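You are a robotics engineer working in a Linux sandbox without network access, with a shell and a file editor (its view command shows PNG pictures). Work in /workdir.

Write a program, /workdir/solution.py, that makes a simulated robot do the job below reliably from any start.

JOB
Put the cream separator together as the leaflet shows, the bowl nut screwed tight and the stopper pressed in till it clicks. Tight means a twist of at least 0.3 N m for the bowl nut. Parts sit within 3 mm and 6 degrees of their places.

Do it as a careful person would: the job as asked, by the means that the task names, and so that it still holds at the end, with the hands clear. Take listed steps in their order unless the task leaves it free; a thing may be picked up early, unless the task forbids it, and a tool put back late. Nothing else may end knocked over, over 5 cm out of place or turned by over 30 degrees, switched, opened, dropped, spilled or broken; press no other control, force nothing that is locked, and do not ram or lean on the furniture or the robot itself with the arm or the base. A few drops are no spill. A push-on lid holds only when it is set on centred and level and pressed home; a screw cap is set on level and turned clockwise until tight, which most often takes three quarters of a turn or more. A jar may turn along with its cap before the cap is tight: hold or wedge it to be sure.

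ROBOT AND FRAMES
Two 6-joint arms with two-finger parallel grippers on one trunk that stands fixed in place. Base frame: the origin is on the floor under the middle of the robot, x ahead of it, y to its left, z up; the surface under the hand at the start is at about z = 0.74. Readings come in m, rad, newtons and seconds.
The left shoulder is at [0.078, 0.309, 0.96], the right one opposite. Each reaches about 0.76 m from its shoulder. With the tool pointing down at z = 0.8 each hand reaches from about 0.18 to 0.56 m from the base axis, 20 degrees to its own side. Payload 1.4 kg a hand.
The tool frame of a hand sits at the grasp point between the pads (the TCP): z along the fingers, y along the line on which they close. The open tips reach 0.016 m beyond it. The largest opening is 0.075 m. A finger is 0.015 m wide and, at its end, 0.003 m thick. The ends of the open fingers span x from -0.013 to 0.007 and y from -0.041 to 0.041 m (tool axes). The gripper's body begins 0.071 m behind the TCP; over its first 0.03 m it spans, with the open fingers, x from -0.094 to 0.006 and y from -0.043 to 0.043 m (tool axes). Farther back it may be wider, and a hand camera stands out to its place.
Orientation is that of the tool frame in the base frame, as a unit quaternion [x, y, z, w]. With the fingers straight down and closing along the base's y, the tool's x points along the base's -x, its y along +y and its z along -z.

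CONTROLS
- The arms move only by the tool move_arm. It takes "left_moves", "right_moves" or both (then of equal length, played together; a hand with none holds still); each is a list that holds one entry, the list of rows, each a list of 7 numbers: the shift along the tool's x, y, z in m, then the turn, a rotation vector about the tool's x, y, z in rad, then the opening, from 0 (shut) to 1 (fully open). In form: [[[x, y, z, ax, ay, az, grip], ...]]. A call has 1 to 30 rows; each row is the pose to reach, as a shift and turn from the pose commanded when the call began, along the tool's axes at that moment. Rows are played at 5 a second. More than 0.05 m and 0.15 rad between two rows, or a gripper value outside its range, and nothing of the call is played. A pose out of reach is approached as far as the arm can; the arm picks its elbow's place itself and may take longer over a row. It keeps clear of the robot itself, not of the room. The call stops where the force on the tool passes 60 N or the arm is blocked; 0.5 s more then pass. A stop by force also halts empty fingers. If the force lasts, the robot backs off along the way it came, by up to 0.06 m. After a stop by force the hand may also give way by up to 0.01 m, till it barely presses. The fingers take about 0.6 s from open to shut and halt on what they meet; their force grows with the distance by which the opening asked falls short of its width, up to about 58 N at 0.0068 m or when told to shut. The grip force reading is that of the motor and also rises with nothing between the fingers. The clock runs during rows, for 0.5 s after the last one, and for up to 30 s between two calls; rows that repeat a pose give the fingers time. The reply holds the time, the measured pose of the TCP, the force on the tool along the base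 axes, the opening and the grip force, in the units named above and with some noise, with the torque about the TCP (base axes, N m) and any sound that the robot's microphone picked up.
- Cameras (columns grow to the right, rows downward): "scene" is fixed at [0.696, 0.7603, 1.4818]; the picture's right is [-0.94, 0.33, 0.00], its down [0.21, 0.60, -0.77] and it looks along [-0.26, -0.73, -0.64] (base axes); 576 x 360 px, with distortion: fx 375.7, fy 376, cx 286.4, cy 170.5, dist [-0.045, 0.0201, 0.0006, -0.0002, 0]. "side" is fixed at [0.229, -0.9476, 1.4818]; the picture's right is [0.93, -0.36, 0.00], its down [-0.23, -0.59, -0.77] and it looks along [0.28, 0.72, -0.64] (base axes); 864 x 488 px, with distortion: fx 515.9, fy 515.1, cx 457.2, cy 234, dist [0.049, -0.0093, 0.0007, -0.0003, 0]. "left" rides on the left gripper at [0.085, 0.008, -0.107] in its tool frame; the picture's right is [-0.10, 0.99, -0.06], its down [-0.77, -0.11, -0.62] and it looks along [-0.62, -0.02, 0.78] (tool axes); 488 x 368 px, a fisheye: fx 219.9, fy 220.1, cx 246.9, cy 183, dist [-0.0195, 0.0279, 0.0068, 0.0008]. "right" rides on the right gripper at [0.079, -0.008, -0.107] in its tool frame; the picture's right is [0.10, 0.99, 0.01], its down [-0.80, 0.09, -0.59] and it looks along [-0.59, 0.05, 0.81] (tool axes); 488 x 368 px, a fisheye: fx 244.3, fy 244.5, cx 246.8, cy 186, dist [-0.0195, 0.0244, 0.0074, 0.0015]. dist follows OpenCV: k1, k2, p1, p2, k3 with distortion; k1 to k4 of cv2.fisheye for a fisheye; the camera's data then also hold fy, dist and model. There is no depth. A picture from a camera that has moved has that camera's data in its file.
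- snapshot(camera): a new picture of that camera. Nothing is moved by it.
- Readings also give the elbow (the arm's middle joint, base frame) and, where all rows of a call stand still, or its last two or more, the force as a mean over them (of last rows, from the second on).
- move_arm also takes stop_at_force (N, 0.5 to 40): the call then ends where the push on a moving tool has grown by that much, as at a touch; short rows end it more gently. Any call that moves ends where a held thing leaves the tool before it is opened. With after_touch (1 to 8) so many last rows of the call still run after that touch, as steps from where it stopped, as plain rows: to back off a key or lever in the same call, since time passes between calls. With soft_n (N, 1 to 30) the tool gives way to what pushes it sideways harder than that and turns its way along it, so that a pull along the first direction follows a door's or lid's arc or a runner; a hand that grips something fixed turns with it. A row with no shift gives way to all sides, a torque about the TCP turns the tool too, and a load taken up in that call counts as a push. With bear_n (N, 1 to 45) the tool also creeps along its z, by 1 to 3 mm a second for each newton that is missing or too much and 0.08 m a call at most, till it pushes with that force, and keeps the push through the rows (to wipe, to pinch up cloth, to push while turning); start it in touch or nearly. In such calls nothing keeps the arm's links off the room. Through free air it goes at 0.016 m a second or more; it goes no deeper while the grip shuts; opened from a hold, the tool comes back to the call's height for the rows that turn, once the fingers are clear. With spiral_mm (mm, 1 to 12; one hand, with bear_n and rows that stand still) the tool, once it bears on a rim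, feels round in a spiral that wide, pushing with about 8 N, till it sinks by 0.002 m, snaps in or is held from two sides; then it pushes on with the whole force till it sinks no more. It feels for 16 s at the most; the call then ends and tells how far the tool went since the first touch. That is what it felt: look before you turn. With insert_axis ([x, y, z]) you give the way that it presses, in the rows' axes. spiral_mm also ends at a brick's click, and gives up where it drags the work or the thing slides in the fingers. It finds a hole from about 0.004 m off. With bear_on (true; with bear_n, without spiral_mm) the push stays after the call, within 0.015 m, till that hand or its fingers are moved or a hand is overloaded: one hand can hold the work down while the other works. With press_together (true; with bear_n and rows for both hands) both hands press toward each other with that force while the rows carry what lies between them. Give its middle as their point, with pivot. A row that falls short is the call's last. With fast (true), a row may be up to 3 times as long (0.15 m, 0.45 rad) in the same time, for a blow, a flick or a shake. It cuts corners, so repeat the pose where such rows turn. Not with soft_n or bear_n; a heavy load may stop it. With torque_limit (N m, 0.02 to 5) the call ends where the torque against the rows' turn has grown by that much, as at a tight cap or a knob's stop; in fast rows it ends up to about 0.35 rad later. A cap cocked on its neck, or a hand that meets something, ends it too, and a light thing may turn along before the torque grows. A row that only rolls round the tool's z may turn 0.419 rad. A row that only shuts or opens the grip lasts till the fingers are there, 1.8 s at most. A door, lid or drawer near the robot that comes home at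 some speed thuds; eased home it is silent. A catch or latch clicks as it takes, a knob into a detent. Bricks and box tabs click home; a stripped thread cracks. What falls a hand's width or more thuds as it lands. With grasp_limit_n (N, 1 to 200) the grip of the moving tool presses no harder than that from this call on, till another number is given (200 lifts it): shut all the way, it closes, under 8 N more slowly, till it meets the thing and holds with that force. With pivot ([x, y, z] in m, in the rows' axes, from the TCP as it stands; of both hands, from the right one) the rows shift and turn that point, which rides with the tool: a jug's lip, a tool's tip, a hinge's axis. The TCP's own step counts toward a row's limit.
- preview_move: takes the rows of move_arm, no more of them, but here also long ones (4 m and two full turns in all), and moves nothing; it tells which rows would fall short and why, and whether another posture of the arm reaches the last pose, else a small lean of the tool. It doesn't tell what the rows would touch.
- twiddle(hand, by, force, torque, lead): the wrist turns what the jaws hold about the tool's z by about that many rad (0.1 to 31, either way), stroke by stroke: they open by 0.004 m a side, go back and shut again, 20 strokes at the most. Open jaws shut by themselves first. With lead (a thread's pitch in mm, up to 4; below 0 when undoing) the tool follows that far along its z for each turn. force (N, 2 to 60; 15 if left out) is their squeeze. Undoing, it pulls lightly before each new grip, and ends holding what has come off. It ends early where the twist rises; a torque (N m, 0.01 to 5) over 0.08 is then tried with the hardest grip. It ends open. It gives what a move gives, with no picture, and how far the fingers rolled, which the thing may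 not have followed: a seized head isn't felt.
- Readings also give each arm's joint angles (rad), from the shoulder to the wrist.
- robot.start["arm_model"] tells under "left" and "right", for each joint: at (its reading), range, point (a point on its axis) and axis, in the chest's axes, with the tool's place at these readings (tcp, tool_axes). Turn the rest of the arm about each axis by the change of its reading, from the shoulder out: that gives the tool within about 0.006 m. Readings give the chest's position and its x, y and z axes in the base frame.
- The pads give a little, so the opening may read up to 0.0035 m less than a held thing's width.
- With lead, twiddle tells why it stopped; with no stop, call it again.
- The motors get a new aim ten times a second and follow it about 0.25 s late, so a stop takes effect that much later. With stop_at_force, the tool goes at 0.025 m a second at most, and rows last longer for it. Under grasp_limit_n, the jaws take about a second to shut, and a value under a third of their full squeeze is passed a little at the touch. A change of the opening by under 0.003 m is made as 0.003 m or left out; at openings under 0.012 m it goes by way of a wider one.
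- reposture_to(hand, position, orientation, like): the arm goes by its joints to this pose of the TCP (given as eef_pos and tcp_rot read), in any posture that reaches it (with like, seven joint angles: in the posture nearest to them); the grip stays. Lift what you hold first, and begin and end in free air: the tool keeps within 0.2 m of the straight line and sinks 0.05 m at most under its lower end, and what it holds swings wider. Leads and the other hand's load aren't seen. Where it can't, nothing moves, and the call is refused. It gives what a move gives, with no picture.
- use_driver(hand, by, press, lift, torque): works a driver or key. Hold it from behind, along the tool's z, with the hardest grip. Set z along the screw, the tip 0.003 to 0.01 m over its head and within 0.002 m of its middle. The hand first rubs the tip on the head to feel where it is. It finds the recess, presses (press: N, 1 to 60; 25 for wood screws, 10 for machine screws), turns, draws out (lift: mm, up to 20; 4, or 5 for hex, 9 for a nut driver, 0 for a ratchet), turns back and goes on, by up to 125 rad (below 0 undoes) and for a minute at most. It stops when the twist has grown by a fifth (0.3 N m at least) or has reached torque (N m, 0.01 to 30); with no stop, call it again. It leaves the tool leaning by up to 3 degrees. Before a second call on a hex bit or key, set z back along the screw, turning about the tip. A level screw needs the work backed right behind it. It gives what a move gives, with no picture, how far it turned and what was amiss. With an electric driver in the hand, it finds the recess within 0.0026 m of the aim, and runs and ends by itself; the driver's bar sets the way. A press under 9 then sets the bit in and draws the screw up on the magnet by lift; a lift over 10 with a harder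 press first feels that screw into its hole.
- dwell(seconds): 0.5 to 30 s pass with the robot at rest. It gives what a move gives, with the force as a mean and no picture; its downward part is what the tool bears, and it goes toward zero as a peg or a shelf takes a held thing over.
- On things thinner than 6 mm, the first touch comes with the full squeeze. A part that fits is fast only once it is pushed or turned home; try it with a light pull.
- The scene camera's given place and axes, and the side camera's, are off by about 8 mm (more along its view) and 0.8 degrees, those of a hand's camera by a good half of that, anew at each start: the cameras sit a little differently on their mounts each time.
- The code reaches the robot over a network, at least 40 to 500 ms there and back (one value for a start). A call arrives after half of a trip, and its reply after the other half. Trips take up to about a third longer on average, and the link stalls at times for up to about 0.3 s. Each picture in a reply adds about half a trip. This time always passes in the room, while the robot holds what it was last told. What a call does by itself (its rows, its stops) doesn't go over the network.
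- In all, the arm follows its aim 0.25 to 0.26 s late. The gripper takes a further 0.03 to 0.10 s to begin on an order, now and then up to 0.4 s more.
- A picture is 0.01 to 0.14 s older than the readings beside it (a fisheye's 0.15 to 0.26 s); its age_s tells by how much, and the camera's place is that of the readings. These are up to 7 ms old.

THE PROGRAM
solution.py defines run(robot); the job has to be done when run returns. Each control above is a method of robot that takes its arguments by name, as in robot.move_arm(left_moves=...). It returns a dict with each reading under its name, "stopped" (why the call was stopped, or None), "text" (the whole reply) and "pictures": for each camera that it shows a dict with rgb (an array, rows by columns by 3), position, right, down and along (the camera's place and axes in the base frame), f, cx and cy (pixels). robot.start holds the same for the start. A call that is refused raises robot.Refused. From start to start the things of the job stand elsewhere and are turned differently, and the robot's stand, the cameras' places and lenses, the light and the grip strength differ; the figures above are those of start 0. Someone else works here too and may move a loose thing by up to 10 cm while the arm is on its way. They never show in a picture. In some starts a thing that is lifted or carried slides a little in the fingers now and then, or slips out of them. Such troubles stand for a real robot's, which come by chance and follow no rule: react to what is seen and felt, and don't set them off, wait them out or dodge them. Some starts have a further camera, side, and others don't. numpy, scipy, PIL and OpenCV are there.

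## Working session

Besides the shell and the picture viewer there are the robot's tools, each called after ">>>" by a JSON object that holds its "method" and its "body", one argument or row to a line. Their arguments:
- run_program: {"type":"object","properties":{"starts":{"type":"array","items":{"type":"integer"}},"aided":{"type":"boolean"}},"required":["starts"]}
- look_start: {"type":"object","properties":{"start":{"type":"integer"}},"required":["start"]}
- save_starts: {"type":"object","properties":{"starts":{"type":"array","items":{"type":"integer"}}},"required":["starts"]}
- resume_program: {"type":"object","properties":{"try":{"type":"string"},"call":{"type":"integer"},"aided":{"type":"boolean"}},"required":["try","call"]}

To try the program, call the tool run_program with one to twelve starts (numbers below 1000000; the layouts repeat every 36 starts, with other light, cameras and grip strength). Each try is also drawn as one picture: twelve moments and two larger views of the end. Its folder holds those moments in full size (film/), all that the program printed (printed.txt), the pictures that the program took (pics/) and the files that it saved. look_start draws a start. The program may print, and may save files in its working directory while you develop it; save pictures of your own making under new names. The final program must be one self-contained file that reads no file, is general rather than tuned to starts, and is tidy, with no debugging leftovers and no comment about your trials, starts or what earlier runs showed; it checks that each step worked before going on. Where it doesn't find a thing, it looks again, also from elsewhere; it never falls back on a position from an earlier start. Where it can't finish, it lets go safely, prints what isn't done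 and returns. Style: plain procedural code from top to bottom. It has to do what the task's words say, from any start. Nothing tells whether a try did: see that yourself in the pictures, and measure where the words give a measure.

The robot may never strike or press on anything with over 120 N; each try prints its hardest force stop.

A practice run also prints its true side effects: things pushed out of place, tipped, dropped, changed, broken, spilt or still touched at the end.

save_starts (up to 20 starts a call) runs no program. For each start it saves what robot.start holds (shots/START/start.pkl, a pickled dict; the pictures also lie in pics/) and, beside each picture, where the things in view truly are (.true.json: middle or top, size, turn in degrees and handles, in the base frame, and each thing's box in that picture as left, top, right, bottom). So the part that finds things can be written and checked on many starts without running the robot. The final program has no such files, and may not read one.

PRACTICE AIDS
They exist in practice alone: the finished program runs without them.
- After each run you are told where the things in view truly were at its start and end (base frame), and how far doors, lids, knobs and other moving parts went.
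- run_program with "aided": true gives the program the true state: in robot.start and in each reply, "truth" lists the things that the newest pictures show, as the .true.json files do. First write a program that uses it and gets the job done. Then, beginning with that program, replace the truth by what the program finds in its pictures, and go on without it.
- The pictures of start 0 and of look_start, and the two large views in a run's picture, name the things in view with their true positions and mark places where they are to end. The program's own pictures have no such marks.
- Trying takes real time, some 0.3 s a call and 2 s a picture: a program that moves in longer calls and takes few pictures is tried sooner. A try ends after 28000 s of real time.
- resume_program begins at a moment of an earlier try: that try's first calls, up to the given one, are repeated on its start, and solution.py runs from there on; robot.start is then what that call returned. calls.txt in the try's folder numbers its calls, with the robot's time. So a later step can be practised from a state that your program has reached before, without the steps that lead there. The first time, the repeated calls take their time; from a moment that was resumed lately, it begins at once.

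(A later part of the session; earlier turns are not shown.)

```bash
cd /workdir/dev; ls; ls src; cat build.sh; cat src/a_model.py
```

```text
acc.pkl
base.pkl
build.sh
c1.py
c2.py
c3.py
c4.py
c5.py
c6.py
cal1.pkl
cal3.pkl
cal4.pkl
common.py
edge.py
f1.py
fing.pkl
g1.py
g2.py
k0.py
lay.py
lay2.py
leaf0.py
leafs.pkl
o1.txt
p1.py
p2.py
p3.py
rp.py
src
t1.py
tlog.py
x1.py
x2.py
x3.py
x4.py
x5.py
x6.py
x7.py
xlib.py
a_model.py
b_see.py
c_move.py
d_find.py
e_handle.py
#!/bin/bash
# build.sh [tail files]
cd /workdir/dev; cat src/[a-z]_*.py "$@" > /workdir/solution.py; python -m py_compile /workdir/solution.py && wc -l /workdir/solution.py
"""Puts the cream separator together.

The shapes of the parts are fitted to the edges in the hand cameras' pictures. One Kalman filter holds the
places of all things together with the errors of both arms, so every look also calibrates the arm that took it.
Poses are 4 x 4 matrices in metres; shapes are given in millimetres at nominal size.
"""
import itertools

import cv2
import numpy as np
from scipy.spatial import ConvexHull
from scipy.spatial.transform import Rotation

MM = 0.001
DEG = np.pi / 180
SIDES = {"left": 1, "right": -1}
OTHER = {"left": "right", "right": "left"}


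# ---------------------------------------------------------------- geometry

def twist(v):
    """Pose from a shift and a rotation vector."""
    v = np.asarray(v, float)
    pose = np.zeros(v.shape[:-1] + (4, 4))
    pose[..., :3, :3] = Rotation.from_rotvec(v[..., 3:].reshape(-1, 3)).as_matrix().reshape(v.shape[:-1] + (3, 3))
    pose[..., :3, 3] = v[..., :3]
    pose[..., 3, 3] = 1
    return pose


def untwist(pose):
    turn = Rotation.from_matrix(pose[..., :3, :3].reshape(-1, 3, 3)).as_rotvec()
    return np.concatenate([pose[..., :3, 3], turn.reshape(pose.shape[:-2] + (3,))], -1)


def frame(x=0.0, y=0.0, z=0.0, rx=0.0, ry=0.0, rz=0.0):
    return twist(np.stack(np.broadcast_arrays(x, y, z, rx, ry, rz), -1))


def inv(pose):
    return np.linalg.inv(pose)


def apply(pose, points):
    return points @ np.swapaxes(pose[..., :3, :3], -1, -2) + pose[..., None, :3, 3]


def norm(v):
    return np.linalg.norm(v, axis=-1)


def unit(v):
    return v / (norm(v)[..., None] + 1e-12)


def wrap(angle):
    return (angle + np.pi) % (2 * np.pi) - np.pi


def heading(pose):
    return np.arctan2(pose[..., 1, 0], pose[..., 0, 0])


def lean(pose):
    return np.arccos(np.clip(pose[..., 2, 2], -1, 1))


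def solid(profile, place=np.eye(4)):
    """Solid of revolution from (radius, height) corners, with a table of the distances from it."""
    profile = np.array(profile + profile[:1], float)
    inside = np.zeros((2 * int(profile[:, 1].max()) + 241, 2 * int(profile[:, 0].max()) + 121), np.uint8)
    cv2.fillPoly(inside, [np.round(2 * profile + [0, 120]).astype(np.int32)], 1)
    distance = cv2.distanceTransform(1 - inside, cv2.DIST_L2, 5) - cv2.distanceTransform(inside, cv2.DIST_L2, 5)
    radius, height = profile.max(0) * MM
    corners = np.array(list(itertools.product((-radius, radius), (-radius, radius), (0, height))))
    return {"profile": profile * MM, "place": place, "distance": distance * MM / 2, "corners": corners}


def block(low, high, gap=25):
    """Convex block between two level rectangles (x0, x1, y0, y1, z), as planes and as a cloud of points."""
    corners = np.array([[[(r[i], r[2 + j], r[4]) for r in (low, high)] for j in (0, 1)] for i in (0, 1)], float)
    shares = [np.linspace(0, 1, 2 + int(norm(np.diff(corners, axis=k)).max() / gap)) for k in range(3)]
    cloud = np.einsum("ia,jb,kc,ijkd->abcd", *[np.array([1 - s, s]) for s in shares], corners)
    planes = np.unique(ConvexHull(corners.reshape(-1, 3) * MM).equations.round(5), axis=0)
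    return {"planes": planes, "cloud": cloud.reshape(-1, 3) * MM, "corners": corners.reshape(-1, 3) * MM}


def box(x0, x1, y0, y1, z0, z1, gap=30):
    return block((x0, x1, y0, y1, z0), (x0, x1, y0, y1, z1), gap)


def polyline(*corners):
    return [np.array(pair, float) * MM for pair in zip(corners, corners[1:])]


def rectangle(x, y, z):
    return polyline((x, y, z), (-x, y, z), (-x, -y, z), (x, -y, z), (x, y, z))


def shape(*solids, blocks=(), lines=()):
    return {"solids": solids, "blocks": blocks, "lines": lines}


def pipe(height, slope):
    return solid([(0, 0), (7, 0), (7, 74), (0, 74)], frame(54 * MM, 0, height * MM, ry=np.pi / 2 + slope))


# ---------------------------------------------------------------- shapes of the things and of the robot

SHAPES = {
    "base": shape(solid([(0, 5), (62, 5), (63.5, 30), (52, 44), (52, 89), (55, 91.5), (55, 103), (52, 103),
                         (52, 95), (16, 95), (16, 97), (0, 97)]),
                  blocks=[box(-67, 67, -75, 75, 0, 6), box(-6, 6, -6, 6, 97, 109)], lines=rectangle(67, 75, 5)),
    "spindle": shape(solid([(0, 0), (34, 0), (34, 4.5), (27, 4.5), (12.5, 19.5), (8.8, 19.5), (8.8, 65.5),
                            (7, 68), (0, 68)])),
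    "disc": shape(solid([(27.5, 0), (29, 0.7), (14, 16.8), (9.4, 17), (9.4, 15.5), (13, 15.5)])),
    "top disc": shape(solid([(27.5, 0), (29, 1), (13.7, 17.3), (11.8, 17.3), (11.8, 30), (9.4, 30), (9.4, 15.5),
                             (13, 15.5)])),
    "hood": shape(solid([(31, 0), (33.5, 0), (33.5, 23), (16, 43), (16, 53), (9.2, 53), (9.2, 43), (31, 22)])),
    "nut": shape(solid([(9, 0), (14.5, 0), (14.5, 12), (9, 12)])),
    "milk spout": shape(solid([(49, 0), (51, 0), (51, 7), (55, 7), (55, 43), (51.8, 43), (51.8, 15), (43, 15),
                               (42, 33), (24.5, 48), (22.5, 48), (40, 31), (40, 12), (49, 12)]), pipe(26, 0.15)),
    "cream spout": shape(solid([(49, 0), (51, 0), (51, 7), (55, 7), (55, 30), (51.8, 30), (51.8, 13), (18, 25),
                                (49, 11)]), pipe(19, 0.09)),
    "float chamber": shape(solid([(3, 0), (51, 0), (51, 7), (55, 7), (55, 46), (51.8, 46), (51.8, 19.5),
                                  (28.5, 19.5), (28.5, 23), (26, 23), (26, 19.5), (3, 19.5)])),
    "float": shape(solid([(0, 0), (24, 0), (24, 9), (7, 9), (7, 22.5), (5, 24), (0, 24)])),
    "hopper": shape(solid([(7.5, 0), (51, 0), (51, 7), (55, 7), (100, 44), (100, 81), (96.8, 81), (96.8, 46),
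                           (53.2, 10), (11.3, 10), (11.3, 25), (7.5, 25)])),
    "stopper": shape(solid([(0, 0), (7, 0), (7, 14), (10, 14), (10, 17), (5, 18), (5, 67), (11.8, 67), (11.8, 81),
                            (10, 83), (0, 83)])),
    "rack": shape(blocks=[box(-80, 80, -160, 160, 0, 10, 500)]),
    "peg": shape(solid([(0, 10), (14, 10), (14, 41), (7, 41), (7, 46), (0, 46)])),
}
FINGER_EDGE = [(-45.2, 39.1, -32.8), (-16, 37.2, 0.9), (-4, 37.4, 15.1), (6.1, 37.5, 15.3), (7.8, 39.3, 13),
               (8, 43.9, -13.4), (8.1, 58.8, -49.9), (10.9, 57.6, -55.5)]
SHAPES["fingers"] = shape(lines=polyline(*FINGER_EDGE) + polyline(*[(x, -y, z) for x, y, z in FINGER_EDGE]))

FINGER = [block((-4, 7, 0, 3, 16), (-28, 8, 0, 6.5, -13), 7), block((-28, 8, 0, 6.5, -13), (-68, 8, 0, 21.5, -50), 17),
          block((-68, 9, 0, 21.5, -50), (-95, 11, 0, 21.5, -64), 23)]
PALM = [box(-95, 10, -50, 50, -87, -58), box(-74, -14, -30, 30, -195, -87, 31)]
CAMERA = box(-14, 14, -14, 14, -28, -1)
BRACKET = box(-15, 85, -14, 14, -134, -114)
LINKS = [box(-36, 36, -36, 36, 0, 300, 80), box(-35, 275, -33, 33, 28, 92, 45), box(-32, 105, -33, 33, -33, 105, 40)]
TRUNK = [(box(-150, 155, -425, 425, 790, 838, 500), np.eye(4))] + [
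    (box(15, 105, -45, 45, 838, 960, 500), frame(y=0.3 * side)) for side in SIDES.values()]
DOWN = np.diag([-1.0, 1, -1, 1])
SHOULDER = {hand: frame(0.06, 0.3 * side, 0.96) for hand, side in SIDES.items()}
LOWEST = np.array([-2.0, -1.2, 0.5, -1.52, -1.5, -2.03])
HIGHEST = np.array([2.0, 2.0, 2.6, 1.52, 1.5, 2.03])


def links(q):
    """Upper arm, forearm, wrist and tool in the shoulder's frame."""
    upper = frame(rz=q[..., 0]) @ frame(0.02, ry=q[..., 1])
    fore = upper @ frame(z=0.264, ry=q[..., 2] - np.pi / 2)
    wrist = fore @ frame(0.245, 0, 0.06, ry=q[..., 3] - np.pi / 2) @ frame(z=-0.074)
    tool = wrist @ frame(rx=q[..., 4]) @ frame(rz=q[..., 5]) @ DOWN @ frame(0.044, 0, 0.1663)
    return upper, fore, wrist, tool


def solve(tool):
    """Joint angles for a tool pose in the shoulder's frame; out of reach, the elbow comes out beyond its range."""
    wrist = (tool @ [-0.044, 0, -0.1663, 1])[..., :3]
    yaw = np.arctan2(wrist[..., 1], wrist[..., 0])
    m = frame(rz=-yaw) @ tool @ DOWN
    pitch = np.arctan2(m[..., 0, 2], m[..., 2, 2])
    x = norm(wrist[..., :2]) - 0.02 + 0.074 * np.sin(pitch)
    z = wrist[..., 2] + 0.074 * np.cos(pitch)
    upper, fore = 0.264, np.hypot(0.245, 0.06)
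    bend = np.arccos(np.clip((x * x + z * z - upper ** 2 - fore ** 2) / (2 * upper * fore), -1, 1))
    shoulder = np.arctan2(x, z) - np.arctan2(fore * np.sin(bend), upper + fore * np.cos(bend))
    elbow = bend + np.arctan2(0.06, 0.245)
    return np.stack([yaw, shoulder, elbow, pitch + np.pi - shoulder - elbow,
                     -np.arcsin(np.clip(m[..., 1, 2], -1, 1)), np.arctan2(m[..., 1, 0], m[..., 1, 1])], -1)


def leeway(q):
    """Angle left to the nearest end of a joint's range."""
    return np.minimum(q - LOWEST, HIGHEST - q).min(-1)


def attitude(yaw, pitch):
    """Tool turned so that its fingers point down and, by pitch, outward along yaw."""
    return frame(rz=yaw) @ frame(ry=-np.asarray(pitch)) @ DOWN


# ---------------------------------------------------------------- what is known: the filter's state

SCALE, TABLE = 0, 1
ARM_SIGMA = np.r_[np.array([0.6, 0.6, 1.2, 3.5, 1.5, 2.5]) * DEG,  # joint offsets
                  np.full(4, 0.3 * DEG), 0.001,                    # sag, play in the first joint
                  0.012, 0.004, 0.008, 0.01, 0.02, 0.003,          # the shoulder's seat
                  np.full(3, 0.003),                               # the hand's length
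                  0.004, 0.004, 0.005, np.full(3, 0.007),          # the camera's seat
                  np.full(3, 0.0006), np.full(3, 0.002)]           # wobble, which changes with the posture
ARM = {"left": np.arange(2, 34), "right": np.arange(34, 66)}
PLAY = 0.0018
STANDING = np.array([0.004, 0.004, 0.0003, 0.002, 0.002, 0.08])
known = {}
arms = {}
things = []


def hand_pose(hand, q=None, slack=None, x=None):
    """Where the tool truly is at the joint readings q."""
    q = arms[hand]["q"] if q is None else q
    slack = arms[hand]["slack"] if slack is None else slack
    c = (known["x"] if x is None else x)[..., ARM[hand]]
    tool = links(q + joint_errors(c, q, slack))[-1]
    return SHOULDER[hand] @ twist(c[..., 11:17]) @ tool @ hand_error(c)


def joint_errors(c, q, slack):
    lever = np.sin(np.concatenate([np.cumsum(q[..., 1:4], -1), q[..., 4:5]], -1))
    sag = c[..., 6:10] * lever
    nothing = 0 * sag[..., :1]
    return c[..., :6] + np.concatenate([nothing - (PLAY + c[..., 10:11]) * slack, sag, nothing], -1)


def hand_error(c):
    return twist(np.concatenate([c[..., 17:20] + c[..., 26:29], c[..., 29:32]], -1))


def joints_for(hand, pose, slack=0.0):
    """Joint readings at which the tool truly has this pose."""
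    c = known["x"][ARM[hand]]
    q = solve(inv(SHOULDER[hand] @ twist(c[11:17])) @ pose @ inv(hand_error(c)))
    return q - joint_errors(c, q - c[:6], slack)


def mount(hand, x=None):
    return arms[hand]["mount"] @ twist((known["x"] if x is None else x)[..., ARM[hand][20:26]])


def camera_pose(hand, x=None):
    return hand_pose(hand, x=x) @ mount(hand, x)


def parent_pose(parent, x):
    if parent in SIDES:
        return hand_pose(parent, x=x)
    return frame(z=x[..., TABLE]) if parent == "table" else pose_of(named(parent), x)


def pose_of(thing, x=None):
    x = known["x"] if x is None else x
    return parent_pose(thing["parent"], x) @ thing["rest"] @ twist(x[..., thing["at"]])


def size_of(thing, x=None):
    scale = (known["x"] if x is None else x)[..., SCALE]
    return scale ** 0 if thing["kind"] in ("fingers", "leaflet") else scale


def named(kind):
    return next((thing for thing in things if thing["kind"] == kind), None)


def attach(thing, parent, pose, sigma):
    """Forget what was known of a thing's place: it now rides on parent, at about this pose."""
    at = thing["at"]
    thing.update(parent=parent, rest=inv(parent_pose(parent, known["x"])) @ pose)
    known["x"][at] = 0
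    known["P"][at, :] = known["P"][:, at] = 0
    known["P"][at, at] = np.square(sigma)


def loosen(thing, sigma):
    """Allow for a held thing having moved in the fingers; sigma is in the tool's axes."""
    spread = untwist(inv(thing["rest"]) @ twist(np.diag(sigma) * 1e-3) @ thing["rest"]) * 1e3
    known["P"][np.ix_(thing["at"], thing["at"])] += spread.T @ spread


def add_thing(kind, parent, pose, sigma):
    thing = {"kind": kind, "at": len(known["x"]) + np.arange(6)}
    known["x"] = np.r_[known["x"], np.zeros(6)]
    known["P"] = np.pad(known["P"], (0, 6))
    attach(thing, parent, pose, sigma)
    things.append(thing)
    return thing


def forget(thing):
    things[:] = [other for other in things if other is not thing]


def scaled(pose, size):
    return pose @ np.diag([size, size, size, 1])


def hand_blocks(hand, width):
    """The hand's blocks with their places in the tool's frame."""
    camera = mount(hand)
    parts = [(b, np.eye(4)) for b in PALM] + [(CAMERA, camera), (BRACKET, frame(y=camera[1, 3] / 2))]
    return parts + [(b, np.diag([1, side, 1, 1]) @ frame(y=width / 2)) for b in FINGER for side in (1, -1)]


def arm_blocks(hand):
    tool = hand_pose(hand)
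    parts = [(b, SHOULDER[hand] @ link) for b, link in zip(LINKS, links(arms[hand]["q"]))]
    return parts + [(b, tool @ place) for b, place in hand_blocks(hand, arms[hand]["width"])]


def bodies(chosen):
    """Solids and blocks of these things with their places, size included."""
    found = []
    for thing in chosen:
        pose, form = scaled(pose_of(thing), size_of(thing)), SHAPES[thing["kind"]]
        found += [(s, pose @ s["place"]) for s in form["solids"]] + [(b, pose) for b in form["blocks"]]
    return found
```

```bash
cd /workdir/dev; cat src/b_see.py src/c_move.py
```

```text
# ---------------------------------------------------------------- seeing

def project(picture, points):
    """Pixels of points given in the camera's frame."""
    off = norm(points[..., :2]) + 1e-12
    angle = np.minimum(np.arctan2(off, points[..., 2]), 1.5)
    bent = angle * np.polyval([*picture["dist"][3::-1], 1], angle * angle) / off
    return points[..., :2] * bent[..., None] * [picture["f"], picture["fy"]] + [picture["cx"], picture["cy"]]


def in_view(picture, pixels):
    rows, columns = picture["rgb"].shape[:2]
    inside = norm(pixels - [picture["cx"], picture["cy"]]) < 0.47 * columns
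    return inside & (pixels[..., 1] > 3) & (pixels[..., 1] < rows - 4)


def sample(image, pixels, how=cv2.INTER_LINEAR):
    return cv2.remap(image, pixels.astype(np.float32), None, how, borderMode=cv2.BORDER_REPLICATE)


def edge_field(image):
    """Strength of the edges times the cosine and sine of twice and four times their direction."""
    gx, gy = cv2.Sobel(image, -1, 1, 0) / 8, cv2.Sobel(image, -1, 0, 1) / 8
    xx, xy, yy = (gx * gx).mean(2), (gx * gy).mean(2), (gy * gy).mean(2)
    power = xx + yy + 1e-6
    c, s = (xx - yy) / power, 2 * xy / power
    return np.dstack([c, s, c * c - s * s, 2 * c * s]) * (power / (power + 9))[..., None]


def edge_weights(normals):
    angle = np.arctan2(normals[..., 1], normals[..., 0])
    return np.stack([np.cos(2 * angle), np.sin(2 * angle), np.cos(4 * angle), np.sin(4 * angle)], -1) / 2


def prepare(picture, hand):
    image = cv2.GaussianBlur(np.sqrt(picture["rgb"].astype(np.float32) + 12) * 22, (0, 0), 0.6)
    field = edge_field(image)
    blurred = {blur: cv2.GaussianBlur(field, (0, 0), blur) for blur in (4.0, 2.0, 1.0)}
    return dict(picture, hand=hand, image=image, field=field, blurred=blurred,
                arms={name: dict(arm) for name, arm in arms.items()})


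def behind(body, points, eye):
    """Which of the points a solid or block hides from the eye, all in its own frame."""
    ray = eye - points
    if "planes" in body:
        depth = points @ body["planes"][:, :3].T + body["planes"][:, 3] - 0.0012
        rate = ray @ body["planes"][:, :3].T + 1e-12
        enter = np.where(rate < 0, -depth / rate, 0).max(1)
        leave = np.where(rate > 0, -depth / rate, 1).min(1)
        return (np.maximum(enter, 0) < leave) & (enter < 0.9)
    hidden = np.zeros(len(points), bool)
    radius, height = body["profile"].max(0)
    near = norm(np.cross(unit(ray), eye - [0, 0, height / 2])) < np.hypot(radius, height / 2)
    if near.any():
        points, length, ray = points[near], norm(ray[near])[:, None], unit(ray[near])
        r, z = body["profile"][:-1].T
        dr, dz = np.diff(body["profile"], axis=0).T
        dz = np.where(abs(dz) < 1e-6, 1e-6, dz)
        e, f = r + dr / dz * (points[:, 2:] - z), dr / dz * ray[:, 2:]
        a = (ray[:, :2] ** 2).sum(1)[:, None] - f * f + 1e-15
        b = (points[:, :2] * ray[:, :2]).sum(1)[:, None] - e * f
        root = b * b - a * ((points[:, :2] ** 2).sum(1)[:, None] - e * e)
        along = (np.sqrt(np.maximum(root, 0)) * [[[1]], [[-1]]] - b) / a
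        share = (points[:, 2:] + along * ray[:, 2:] - z) / dz
        hidden[near] = ((root > 0) & (along > 0.0004) & (along < length) & (abs(share - 0.5) <= 0.5)).any((0, 2))
    return hidden


def concealed(points, eye, screens):
    hidden = np.zeros(len(points), bool)
    for body, place in screens:
        local = apply(inv(place), np.vstack([points, eye]))
        hidden |= behind(body, local[:-1], local[-1])
    return hidden


def outline(kind, eye, step):
    """Points on a shape's edges and contours as seen from the eye, and their directions, in its own frame."""
    form, points, tangents, probes = SHAPES[kind], [], [], []
    for body in form["solids"]:
        x, y, z = apply(inv(body["place"]), eye[None])[0]
        rows = []
        for (r0, z0), (r1, z1) in zip(body["profile"], body["profile"][1:]):
            if r0 > 0:
                count = int(np.clip(2 * np.pi * r0 / step, 10, 80))
                rows += [(r0, z0, k * 2 * np.pi / count, 0, 0, 1) for k in range(count)]
            if z1 - z0 > 0.002:
                grazing = (r0 + (r1 - r0) / (z1 - z0) * (z - z0)) / (np.hypot(x, y) + 1e-9)
                count = int(np.clip(np.hypot(r1 - r0, z1 - z0) / step * 0.8, 1, 20)) * (abs(grazing) < 0.98)
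                for share, side in itertools.product((np.arange(count) + 0.5) / max(count, 1), (1, -1)):
                    rows.append((r0 + share * (r1 - r0), z0 + share * (z1 - z0),
                                 np.arctan2(y, x) + side * np.arccos(grazing), r1 - r0, z1 - z0, 0))
        r, z, angle, dr, dz, round_ = np.array(rows).T
        c, s, out = np.cos(angle), np.sin(angle), 1.01 - 0.01 * round_
        points.append(apply(body["place"], np.c_[r * c, r * s, z]))
        probes.append(apply(body["place"], np.c_[r * c * out, r * s * out, z]))
        tangents.append(np.c_[dr * c - round_ * s, dr * s + round_ * c, dz] @ body["place"][:3, :3].T)
    for start, end in form["lines"]:
        count = int(np.clip(norm(end - start) / step, 2, 30))
        points.append(start + np.outer((np.arange(count) + 0.5) / count, end - start))
        probes.append(points[-1])
        tangents.append(np.tile(end - start, (count, 1)))
    shown = ~concealed(np.vstack(probes), eye, [(body, body["place"]) for body in form["solids"]])
    return np.vstack(points)[shown], unit(np.vstack(tangents))[shown]


def screens_for(thing):
    """Everything that may hide a thing from a camera."""
    if thing["kind"] == "fingers":
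        return []
    return bodies(t for t in things if t is not thing) + arm_blocks("left") + arm_blocks("right") + TRUNK


def visible_outline(picture, kind, camera, pose, screens):
    eye = (inv(pose) @ camera)[:3, 3]
    points, tangents = outline(kind, eye, 2.5 * norm(eye) / picture["f"])
    shown = in_view(picture, project(picture, apply(inv(camera) @ pose, points)))
    if shown.any():
        shown[shown] = ~concealed(apply(pose, points[shown]), camera[:3, 3], screens)
    return points[shown], tangents[shown], shown.mean()


def trace(picture, relative, points, tangents):
    """Pixels and normals of outline points, and how the pixels move with the thing's pose and size."""
    moved = np.stack([points, points + 1e-5 * tangents, *(points + 1e-5 * axis for axis in np.eye(3))])
    pixels = project(picture, apply(relative, moved))
    rates = (pixels[1:] - pixels[0]).transpose(1, 2, 0) / 1e-5
    normals = unit(rates[:, ::-1, 0] * [-1, 1])
    shift = rates[..., 1:]
    return pixels[0], normals, np.dstack([shift, np.cross(points[:, None], shift), shift @ points[..., None]])


def nearest_edges(picture, pixels, normals, reach):
    """Distance in pixels along each normal to the likeliest edge, and a weight for its strength."""
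    steps = np.arange(-np.ceil(2 * reach) - 1, np.ceil(2 * reach) + 1.1, 0.5)
    across = pixels[:, None] + steps[:, None] * normals[:, None]
    along = (normals[:, ::-1] * [1, -1])[:, None]
    colour = sum(sample(picture["image"], across + k * along, cv2.INTER_CUBIC) for k in (-1, 0, 1)) / 3
    slope = np.sqrt(((colour[:, 2:] - colour[:, :-2]) ** 2).mean(2))
    before, here, after = slope[:, :-2], slope[:, 1:-1], slope[:, 2:]
    strength = np.where((here >= before) & (here > after) & (here > 2), here / (here + 5), 0)
    best = np.arange(len(pixels)), (strength * np.exp(-0.5 * (steps[2:-2] / reach) ** 2)).argmax(1)
    offset = steps[2:-2] + 0.25 * (before - after) / np.minimum(before - 2 * here + after, -1e-6)
    return np.where(strength[best] > 0, offset[best], 0), strength[best]


def guesses(picture, pixels, normals, rates, doubt):
    """A few changes of pose, within the doubt, that bring an outline onto edges; searched from coarse to fine."""
    rng = np.random.default_rng(0)
    some = rng.permutation(len(pixels))[:160]
    pixels, weights, rates = pixels[some], edge_weights(normals[some]).astype(np.float32), rates[some]
    across = np.einsum("ni,nij->nj", normals[some], rates)
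    metric, tight = across.T @ across / len(some), np.linalg.inv(doubt)
    extent = np.sqrt(np.trace(metric @ doubt))
    kept, spread = np.zeros((1, 7)), 2 * doubt
    for blur in [b for b in picture["blurred"] if b < 0.6 * extent or b == 1.0]:
        count = 12000 if blur == 4.0 and extent > 10 else 1500
        tries = kept[rng.integers(len(kept), size=count)] + rng.normal(size=(count, 7)) @ np.linalg.cholesky(spread).T
        tries[:len(kept)] = kept
        found = sample(picture["blurred"][blur], pixels + (tries @ rates.reshape(-1, 7).T).reshape(count, -1, 2))
        score = found.reshape(count, -1) @ weights.ravel() * np.exp(-0.01 * ((tries @ tight) * tries).sum(1))
        kept, enough = [], 0.75 * score.max()
        while len(kept) < (3 if blur == 1.0 else 8) and (not kept or score.max() > abs(enough)):
            kept.append(tries[score.argmax()])
            score[(((tries - kept[-1]) @ metric) * (tries - kept[-1])).sum(1) < 1.5 * blur ** 2] = -np.inf
        kept, spread = np.array(kept), np.linalg.inv(tight + 3 * metric / blur ** 2)
    return kept


def fit_outline(picture, relative, points, tangents, change, doubt, reaches):
    """Draws an outline onto the nearest edges. Gives the change of pose, its information and the match."""
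    tight = np.linalg.inv(doubt)
    for reach in reaches:
        pixels, normals, rates = trace(picture, scaled(relative @ twist(change[:6]), 1 + change[6]), points, tangents)
        offset, strength = nearest_edges(picture, pixels, normals, reach)
        across, step = np.einsum("ni,nij->nj", normals, rates), np.zeros(7)
        for _ in range(3):
            miss = offset - across @ step
            weight = strength / (1 + (miss / (0.45 * reach)) ** 2) * min(1.5, 200 / len(points))
            information = across.T @ (across * weight[:, None])
            step = np.linalg.solve(information + tight, across.T @ (weight * offset) - tight @ change)
        change = change + step
    aligned = (sample(picture["field"], pixels[None])[0] * edge_weights(normals)).sum(1)
    return change, information, np.mean(np.maximum(aligned, 0) * (strength > 0) * np.exp(-miss ** 2))


def measure(picture, thing):
    """Looks for a thing near its expected place in a picture; None if too little of it is in view."""
    hand, x = picture["hand"], known["x"]
    camera, pose, screens = camera_pose(hand), scaled(pose_of(thing), size_of(thing)), screens_for(thing)
    points, tangents, share = visible_outline(picture, thing["kind"], camera, pose, screens)
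    if len(points) < 15 or share < 0.15:
        return None
    varied = np.vstack([x, x + 1e-6 * np.eye(len(x))])
    seen, sizes = inv(camera_pose(hand, varied)) @ pose_of(thing, varied), size_of(thing, varied)
    slope = np.c_[untwist(inv(seen[0]) @ seen[1:]), sizes[1:] / sizes[0] - 1].T / 1e-6
    slope[:3] /= sizes[0]
    flaw = np.r_[np.full(3, 0.0001 + 0.0008 * norm(seen[0, :3, 3])), np.full(3, 0.004), 0.003]
    doubt = slope @ known["P"] @ slope.T + np.diag(flaw ** 2)
    relative, tight = inv(camera) @ pose, np.linalg.inv(doubt)
    fits = [fit_outline(picture, relative, points, tangents, guess, doubt, (2.0, 1.3, 1.0))
            for guess in guesses(picture, *trace(picture, relative, points, tangents), doubt)]
    change = max(fits, key=lambda fit: fit[2] * np.exp(-0.01 * fit[0] @ tight @ fit[0]))[0]
    points, tangents, share = visible_outline(picture, thing["kind"], camera, pose @ twist(change[:6]), screens)
    if len(points) < 15:
        return None
    change, information, match = fit_outline(picture, relative, points, tangents, change, doubt, (1.3, 1.0, 1.0))
    return {"change": change, "information": information, "match": match, "share": share, "count": len(points),
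            "surprise": change @ tight @ change, "slope": slope, "tight": tight}


def believe(seen):
    gain = known["P"] @ seen["slope"].T @ seen["tight"]
    learnt = np.linalg.inv(seen["tight"]) - np.linalg.inv(seen["tight"] + seen["information"])
    known["x"] = known["x"] + gain @ seen["change"]
    known["P"] = known["P"] - gain @ learnt @ gain.T
    known["P"] = (known["P"] + known["P"].T) / 2


def convincing(seen):
    return seen is not None and seen["match"] > 0.2 and seen["surprise"] < 30


# ---------------------------------------------------------------- moving

OPEN = 0.075
LAG = np.array([2.0, 3.4, 2.4, 1.3, 1.6, 1.7]) * 1e-3


class Trouble(Exception):
    """A step did not work."""


def read_pose(reply, hand):
    return twist(np.r_[reply[hand + "_eef_pos"], Rotation.from_quat(reply[hand + "_tcp_rot"]).as_rotvec()])


def shake(hand, q):
    """The farther an arm moves, the less is known of its wobble."""
    wobble, kept = ARM[hand][26:], np.exp(-0.015 - norm(q - arms[hand]["q"]))
    known["x"][wobble] *= kept
    known["P"][wobble, :] *= kept
    known["P"][:, wobble] *= kept
    known["P"][wobble, wobble] += (1 - kept ** 2) * ARM_SIGMA[26:] ** 2


def note(hand, reply):
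    arm, q = arms[hand], solve(inv(SHOULDER[hand]) @ read_pose(reply, hand))
    shake(hand, q)
    arm.update(slack=np.clip(arm["slack"] + (q[0] - arm["q"][0]) / PLAY, -1, 1), q=q,
               width=reply[hand + "_grip_width"])


def play(hand, path, width=None, hold=1, **options):
    """Runs through joint poses, one a row, aiming ahead of each joint by what its friction makes it lag."""
    arm = arms[hand]
    arm["order"] = arm["order"] if width is None else float(np.clip(width / OPEN, 0, 1))
    for first in range(0, len(path), 30 - hold):
        piece = np.array(path[first:first + 30 - hold])
        steps = np.diff(np.vstack([arm["q"], piece]), axis=0)
        aims, run_up, slack = [arm["q"] + arm["lag"]], np.zeros(6), arm["slack"]
        for q, step in zip(piece, steps):
            run_up = np.clip(run_up + step, -0.0008, 0.0008)
            arm["lag"] = np.where(abs(run_up) > 0.0007, LAG * np.sign(run_up), arm["lag"])
            slack = np.clip(slack + step[0] / PLAY, -1, 1)
            aims.append(q + arm["lag"])
        tools = links(np.array(aims + aims[-1:] * hold))[-1]
        rows = [[*map(float, row), arm["order"]] for row in untwist(inv(tools[0]) @ tools[1:]).round(6)]
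        reply = known["robot"].move_arm(**{hand + "_moves": [rows]}, **options)
        note(hand, reply)
        if reply["stopped"]:
            break
        if abs(steps[:, 0]).sum() > 0.03:
            arm["slack"] = slack
    return reply


def paced(path, speed=1.0):
    """Rows along a dense joint path, easing in and out."""
    tools = links(path)[-1]
    steps = untwist(inv(tools[:-1]) @ tools[1:])
    way = np.r_[0, np.cumsum(np.maximum(norm(steps[:, :3]) / 0.04, norm(steps[:, 3:]) / 0.125) / speed + 1e-9)]
    for count in itertools.count(1):
        rates = np.minimum(1, np.minimum(0.4 * np.arange(1, count + 1), 0.12 * np.arange(count, 0, -1) ** 2))
        if rates.sum() >= way[-1]:
            marks = np.cumsum(rates) / rates.sum() * way[-1]
            return np.stack([np.interp(marks, way, joint) for joint in path.T], -1)


def line_to(hand, pose):
    """Dense joint path that takes the tool straight to a pose."""
    arm, here = arms[hand], hand_pose(hand)
    shares = np.linspace(0, 1, 25)[:, None]
    return follow(hand, here @ twist(shares * untwist(inv(here) @ pose)))


def follow(hand, poses):
    """Joint path through poses that begin where the tool is, taking up the first joint's play."""
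    arm = arms[hand]
    path = joints_for(hand, poses, arm["slack"])
    if leeway(path[-1]) < -0.012:
        raise Trouble("a pose is out of reach")
    swing = path[-1, 0] - path[0, 0]
    if abs(swing) > 0.0006:
        path[1:, 0] += (PLAY + known["x"][ARM[hand][10]]) * (np.sign(swing) - arm["slack"])
    return path


def glide(hand, pose, width=None, speed=0.5, **options):
    return play(hand, paced(line_to(hand, pose), speed), width, **options)


def settle(hand, pose, within=0.0006):
    for _ in range(3):
        miss = untwist(inv(hand_pose(hand)) @ pose)
        if norm(miss[:3]) + 0.05 * norm(miss[3:]) < within:
            break
        glide(hand, pose)


def set_fingers(hand, width, **options):
    return play(hand, [arms[hand]["q"]], width, **options)


def held_by(hand):
    return next((thing for thing in things if thing["parent"] == hand), None)


def cloud_of(kind):
    points = []
    for body in SHAPES[kind]["solids"]:
        corners = body["profile"]
        for r, z in np.vstack([corners[1:], (corners[1:] + corners[:-1]) / 2]):
            if r > 0.6 * corners[:, 0].max() or z in (0, corners[:, 1].max()):
                angle = np.linspace(0, 2 * np.pi, 4 + int(r / 0.004), endpoint=False)
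                points.append(apply(body["place"], np.c_[r * np.cos(angle), r * np.sin(angle), z + 0 * angle]))
    return np.vstack(points)


def distances(points, obstacles, table=True):
    """For each row of points, the least distance from the obstacles, up to 5 cm."""
    flat = points.reshape(-1, 3).astype(np.float32)
    least = np.minimum(flat[:, 2] - known["x"][TABLE] * table, 0.05)
    columns = flat.T.copy()
    for body, place in obstacles:
        corners = apply(place, body["corners"])
        near = np.arange(len(flat))
        for axis in (2, 1, 0):
            values = columns[axis, near] if axis < 2 else columns[axis]
            near = near[(values > corners[:, axis].min() - 0.05) & (values < corners[:, axis].max() + 0.05)]
        local = apply(inv(place), flat[near])
        if "planes" in body:
            gap = (local @ body["planes"][:, :3].T + body["planes"][:, 3]).max(1)
        else:
            cell = np.c_[local[:, 2] + 0.06, norm(local[:, :2])] * 2000 + 0.5
            gap = body["distance"][tuple(np.clip(cell.astype(int), 0, np.array(body["distance"].shape) - 1).T)]
        least[near] = np.minimum(least[near], gap)
    return least.reshape(points.shape[:-1]).min(-1, initial=0.05)


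def surroundings(hand, without=()):
    chosen = [t for t in things if t["parent"] != hand and not any(t is other for other in without)]
    return bodies(chosen) + arm_blocks(OTHER[hand]) + TRUNK


def cloud_of_blocks(blocks):
    return np.vstack([apply(place, b["cloud"]) for b, place in blocks])


def room(hand, q):
    """Clearance of the arm, and of what it holds, at each of these joint poses."""
    cloud, held = cloud_of_blocks(hand_blocks(hand, arms[hand]["width"])), held_by(hand)
    if held:
        grip = inv(hand_pose(hand)) @ scaled(pose_of(held), size_of(held))
        cloud = np.vstack([cloud, apply(grip, cloud_of(held["kind"]))])
    points = [apply(SHOULDER[hand] @ link, b["cloud"]) for b, link in zip(LINKS[1:], links(q)[1:])]
    return distances(np.hstack(points + [apply(hand_pose(hand, q), cloud)]), surroundings(hand))


def between(a, b):
    return np.linspace(a, b, 3 + int(norm((b - a) * [1, 1, 1, 0.6, 0.5, 0.4]) / 0.04))


def route(hand, goal):
    """Joint path to the goal that keeps clear of everything, or None."""
    ends = np.array([arms[hand]["q"], goal])
    end_poses, end_room = hand_pose(hand, ends), room(hand, ends)
    rng = np.random.default_rng(0)
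    share = np.r_[np.repeat([0, 1], 4), np.clip(rng.uniform(-0.3, 1.3, 150), 0, 1)][:, None]
    shift = rng.normal([-0.02, 0, 0.07], [0.06, 0.06, 0.06], (len(share), 3))
    shift[:8] = [(0, 0, z) for z in (0.025, 0.05, 0.09, 0.14)] * 2
    raised = frame(*shift.T) @ hand_pose(hand, ends[0] + share * (ends[1] - ends[0]))
    nodes = joints_for(hand, np.vstack([raised, raised @ frame(ry=-0.35)]))
    nodes = nodes[leeway(nodes) > 0][:120]
    nodes = np.vstack([ends, nodes[room(hand, nodes) > 0.02]])
    cost = norm((nodes[:, None] - nodes) * [1, 1, 1, 0.5, 0.4, 0.3]) + 0.05
    checked = {}
    for _ in range(250):
        total = cost[0][:, None] + cost + cost[1]
        first, second = np.unravel_index(total.argmin(), total.shape)
        if not np.isfinite(total[first, second]):
            break
        legs = [leg for leg in ((0, first), (first, second), (second, 1)) if leg[0] != leg[1]]
        for a, b in legs:
            if (a, b) not in checked:
                path = between(nodes[a], nodes[b])
                away = norm(hand_pose(hand, path)[:, None, :3, 3] - end_poses[:, :3, 3])
                if (room(hand, path) < np.minimum(0.022, (end_room - 0.003 + 0.15 * away).min(1))).any():
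                    cost[a, b] = cost[b, a] = np.inf
                    break
                checked[a, b] = path
        else:
            return np.vstack([checked[leg] for leg in legs])
    return None


def travel(hand, goal, width=None):
    path = route(hand, goal)
    if path is None and park(OTHER[hand]):
        path = route(hand, goal)
    if path is None:
        raise Trouble("no clear way for the %s arm" % hand)
    return play(hand, paced(path, 0.8 if held_by(hand) else 1.0), width)


def rest_joints(hand):
    return solve(frame(0.24, 0.08 * SIDES[hand], 0.06) @ attitude(0.3 * SIDES[hand], 0.3))


def park(hand):
    """Takes an arm out to its side; tells whether it had to move."""
    path = route(hand, rest_joints(hand)) if norm(arms[hand]["q"] - rest_joints(hand)) > 0.1 else None
    if path is not None:
        play(hand, paced(path))
    return path is not None


def begin(robot):
    things.clear()
    known.update(robot=robot, x=np.r_[1, 0.74, np.zeros(64)], P=np.diag(np.r_[0.05, 0.008, ARM_SIGMA, ARM_SIGMA] ** 2))
    for hand in SIDES:
        picture, tool, camera = robot.start["pictures"][hand], read_pose(robot.start, hand), np.eye(4)
        camera[:3] = np.c_[picture["right"], picture["down"], picture["along"], picture["position"]]
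        arms[hand] = {"q": solve(inv(SHOULDER[hand]) @ tool), "slack": 0.0, "lag": np.zeros(6), "order": 1.0,
                      "width": robot.start[hand + "_grip_width"], "mount": twist(untwist(inv(tool) @ camera))}


def photograph(hand):
    return prepare(known["robot"].snapshot(camera=hand)["pictures"][hand], hand)
```

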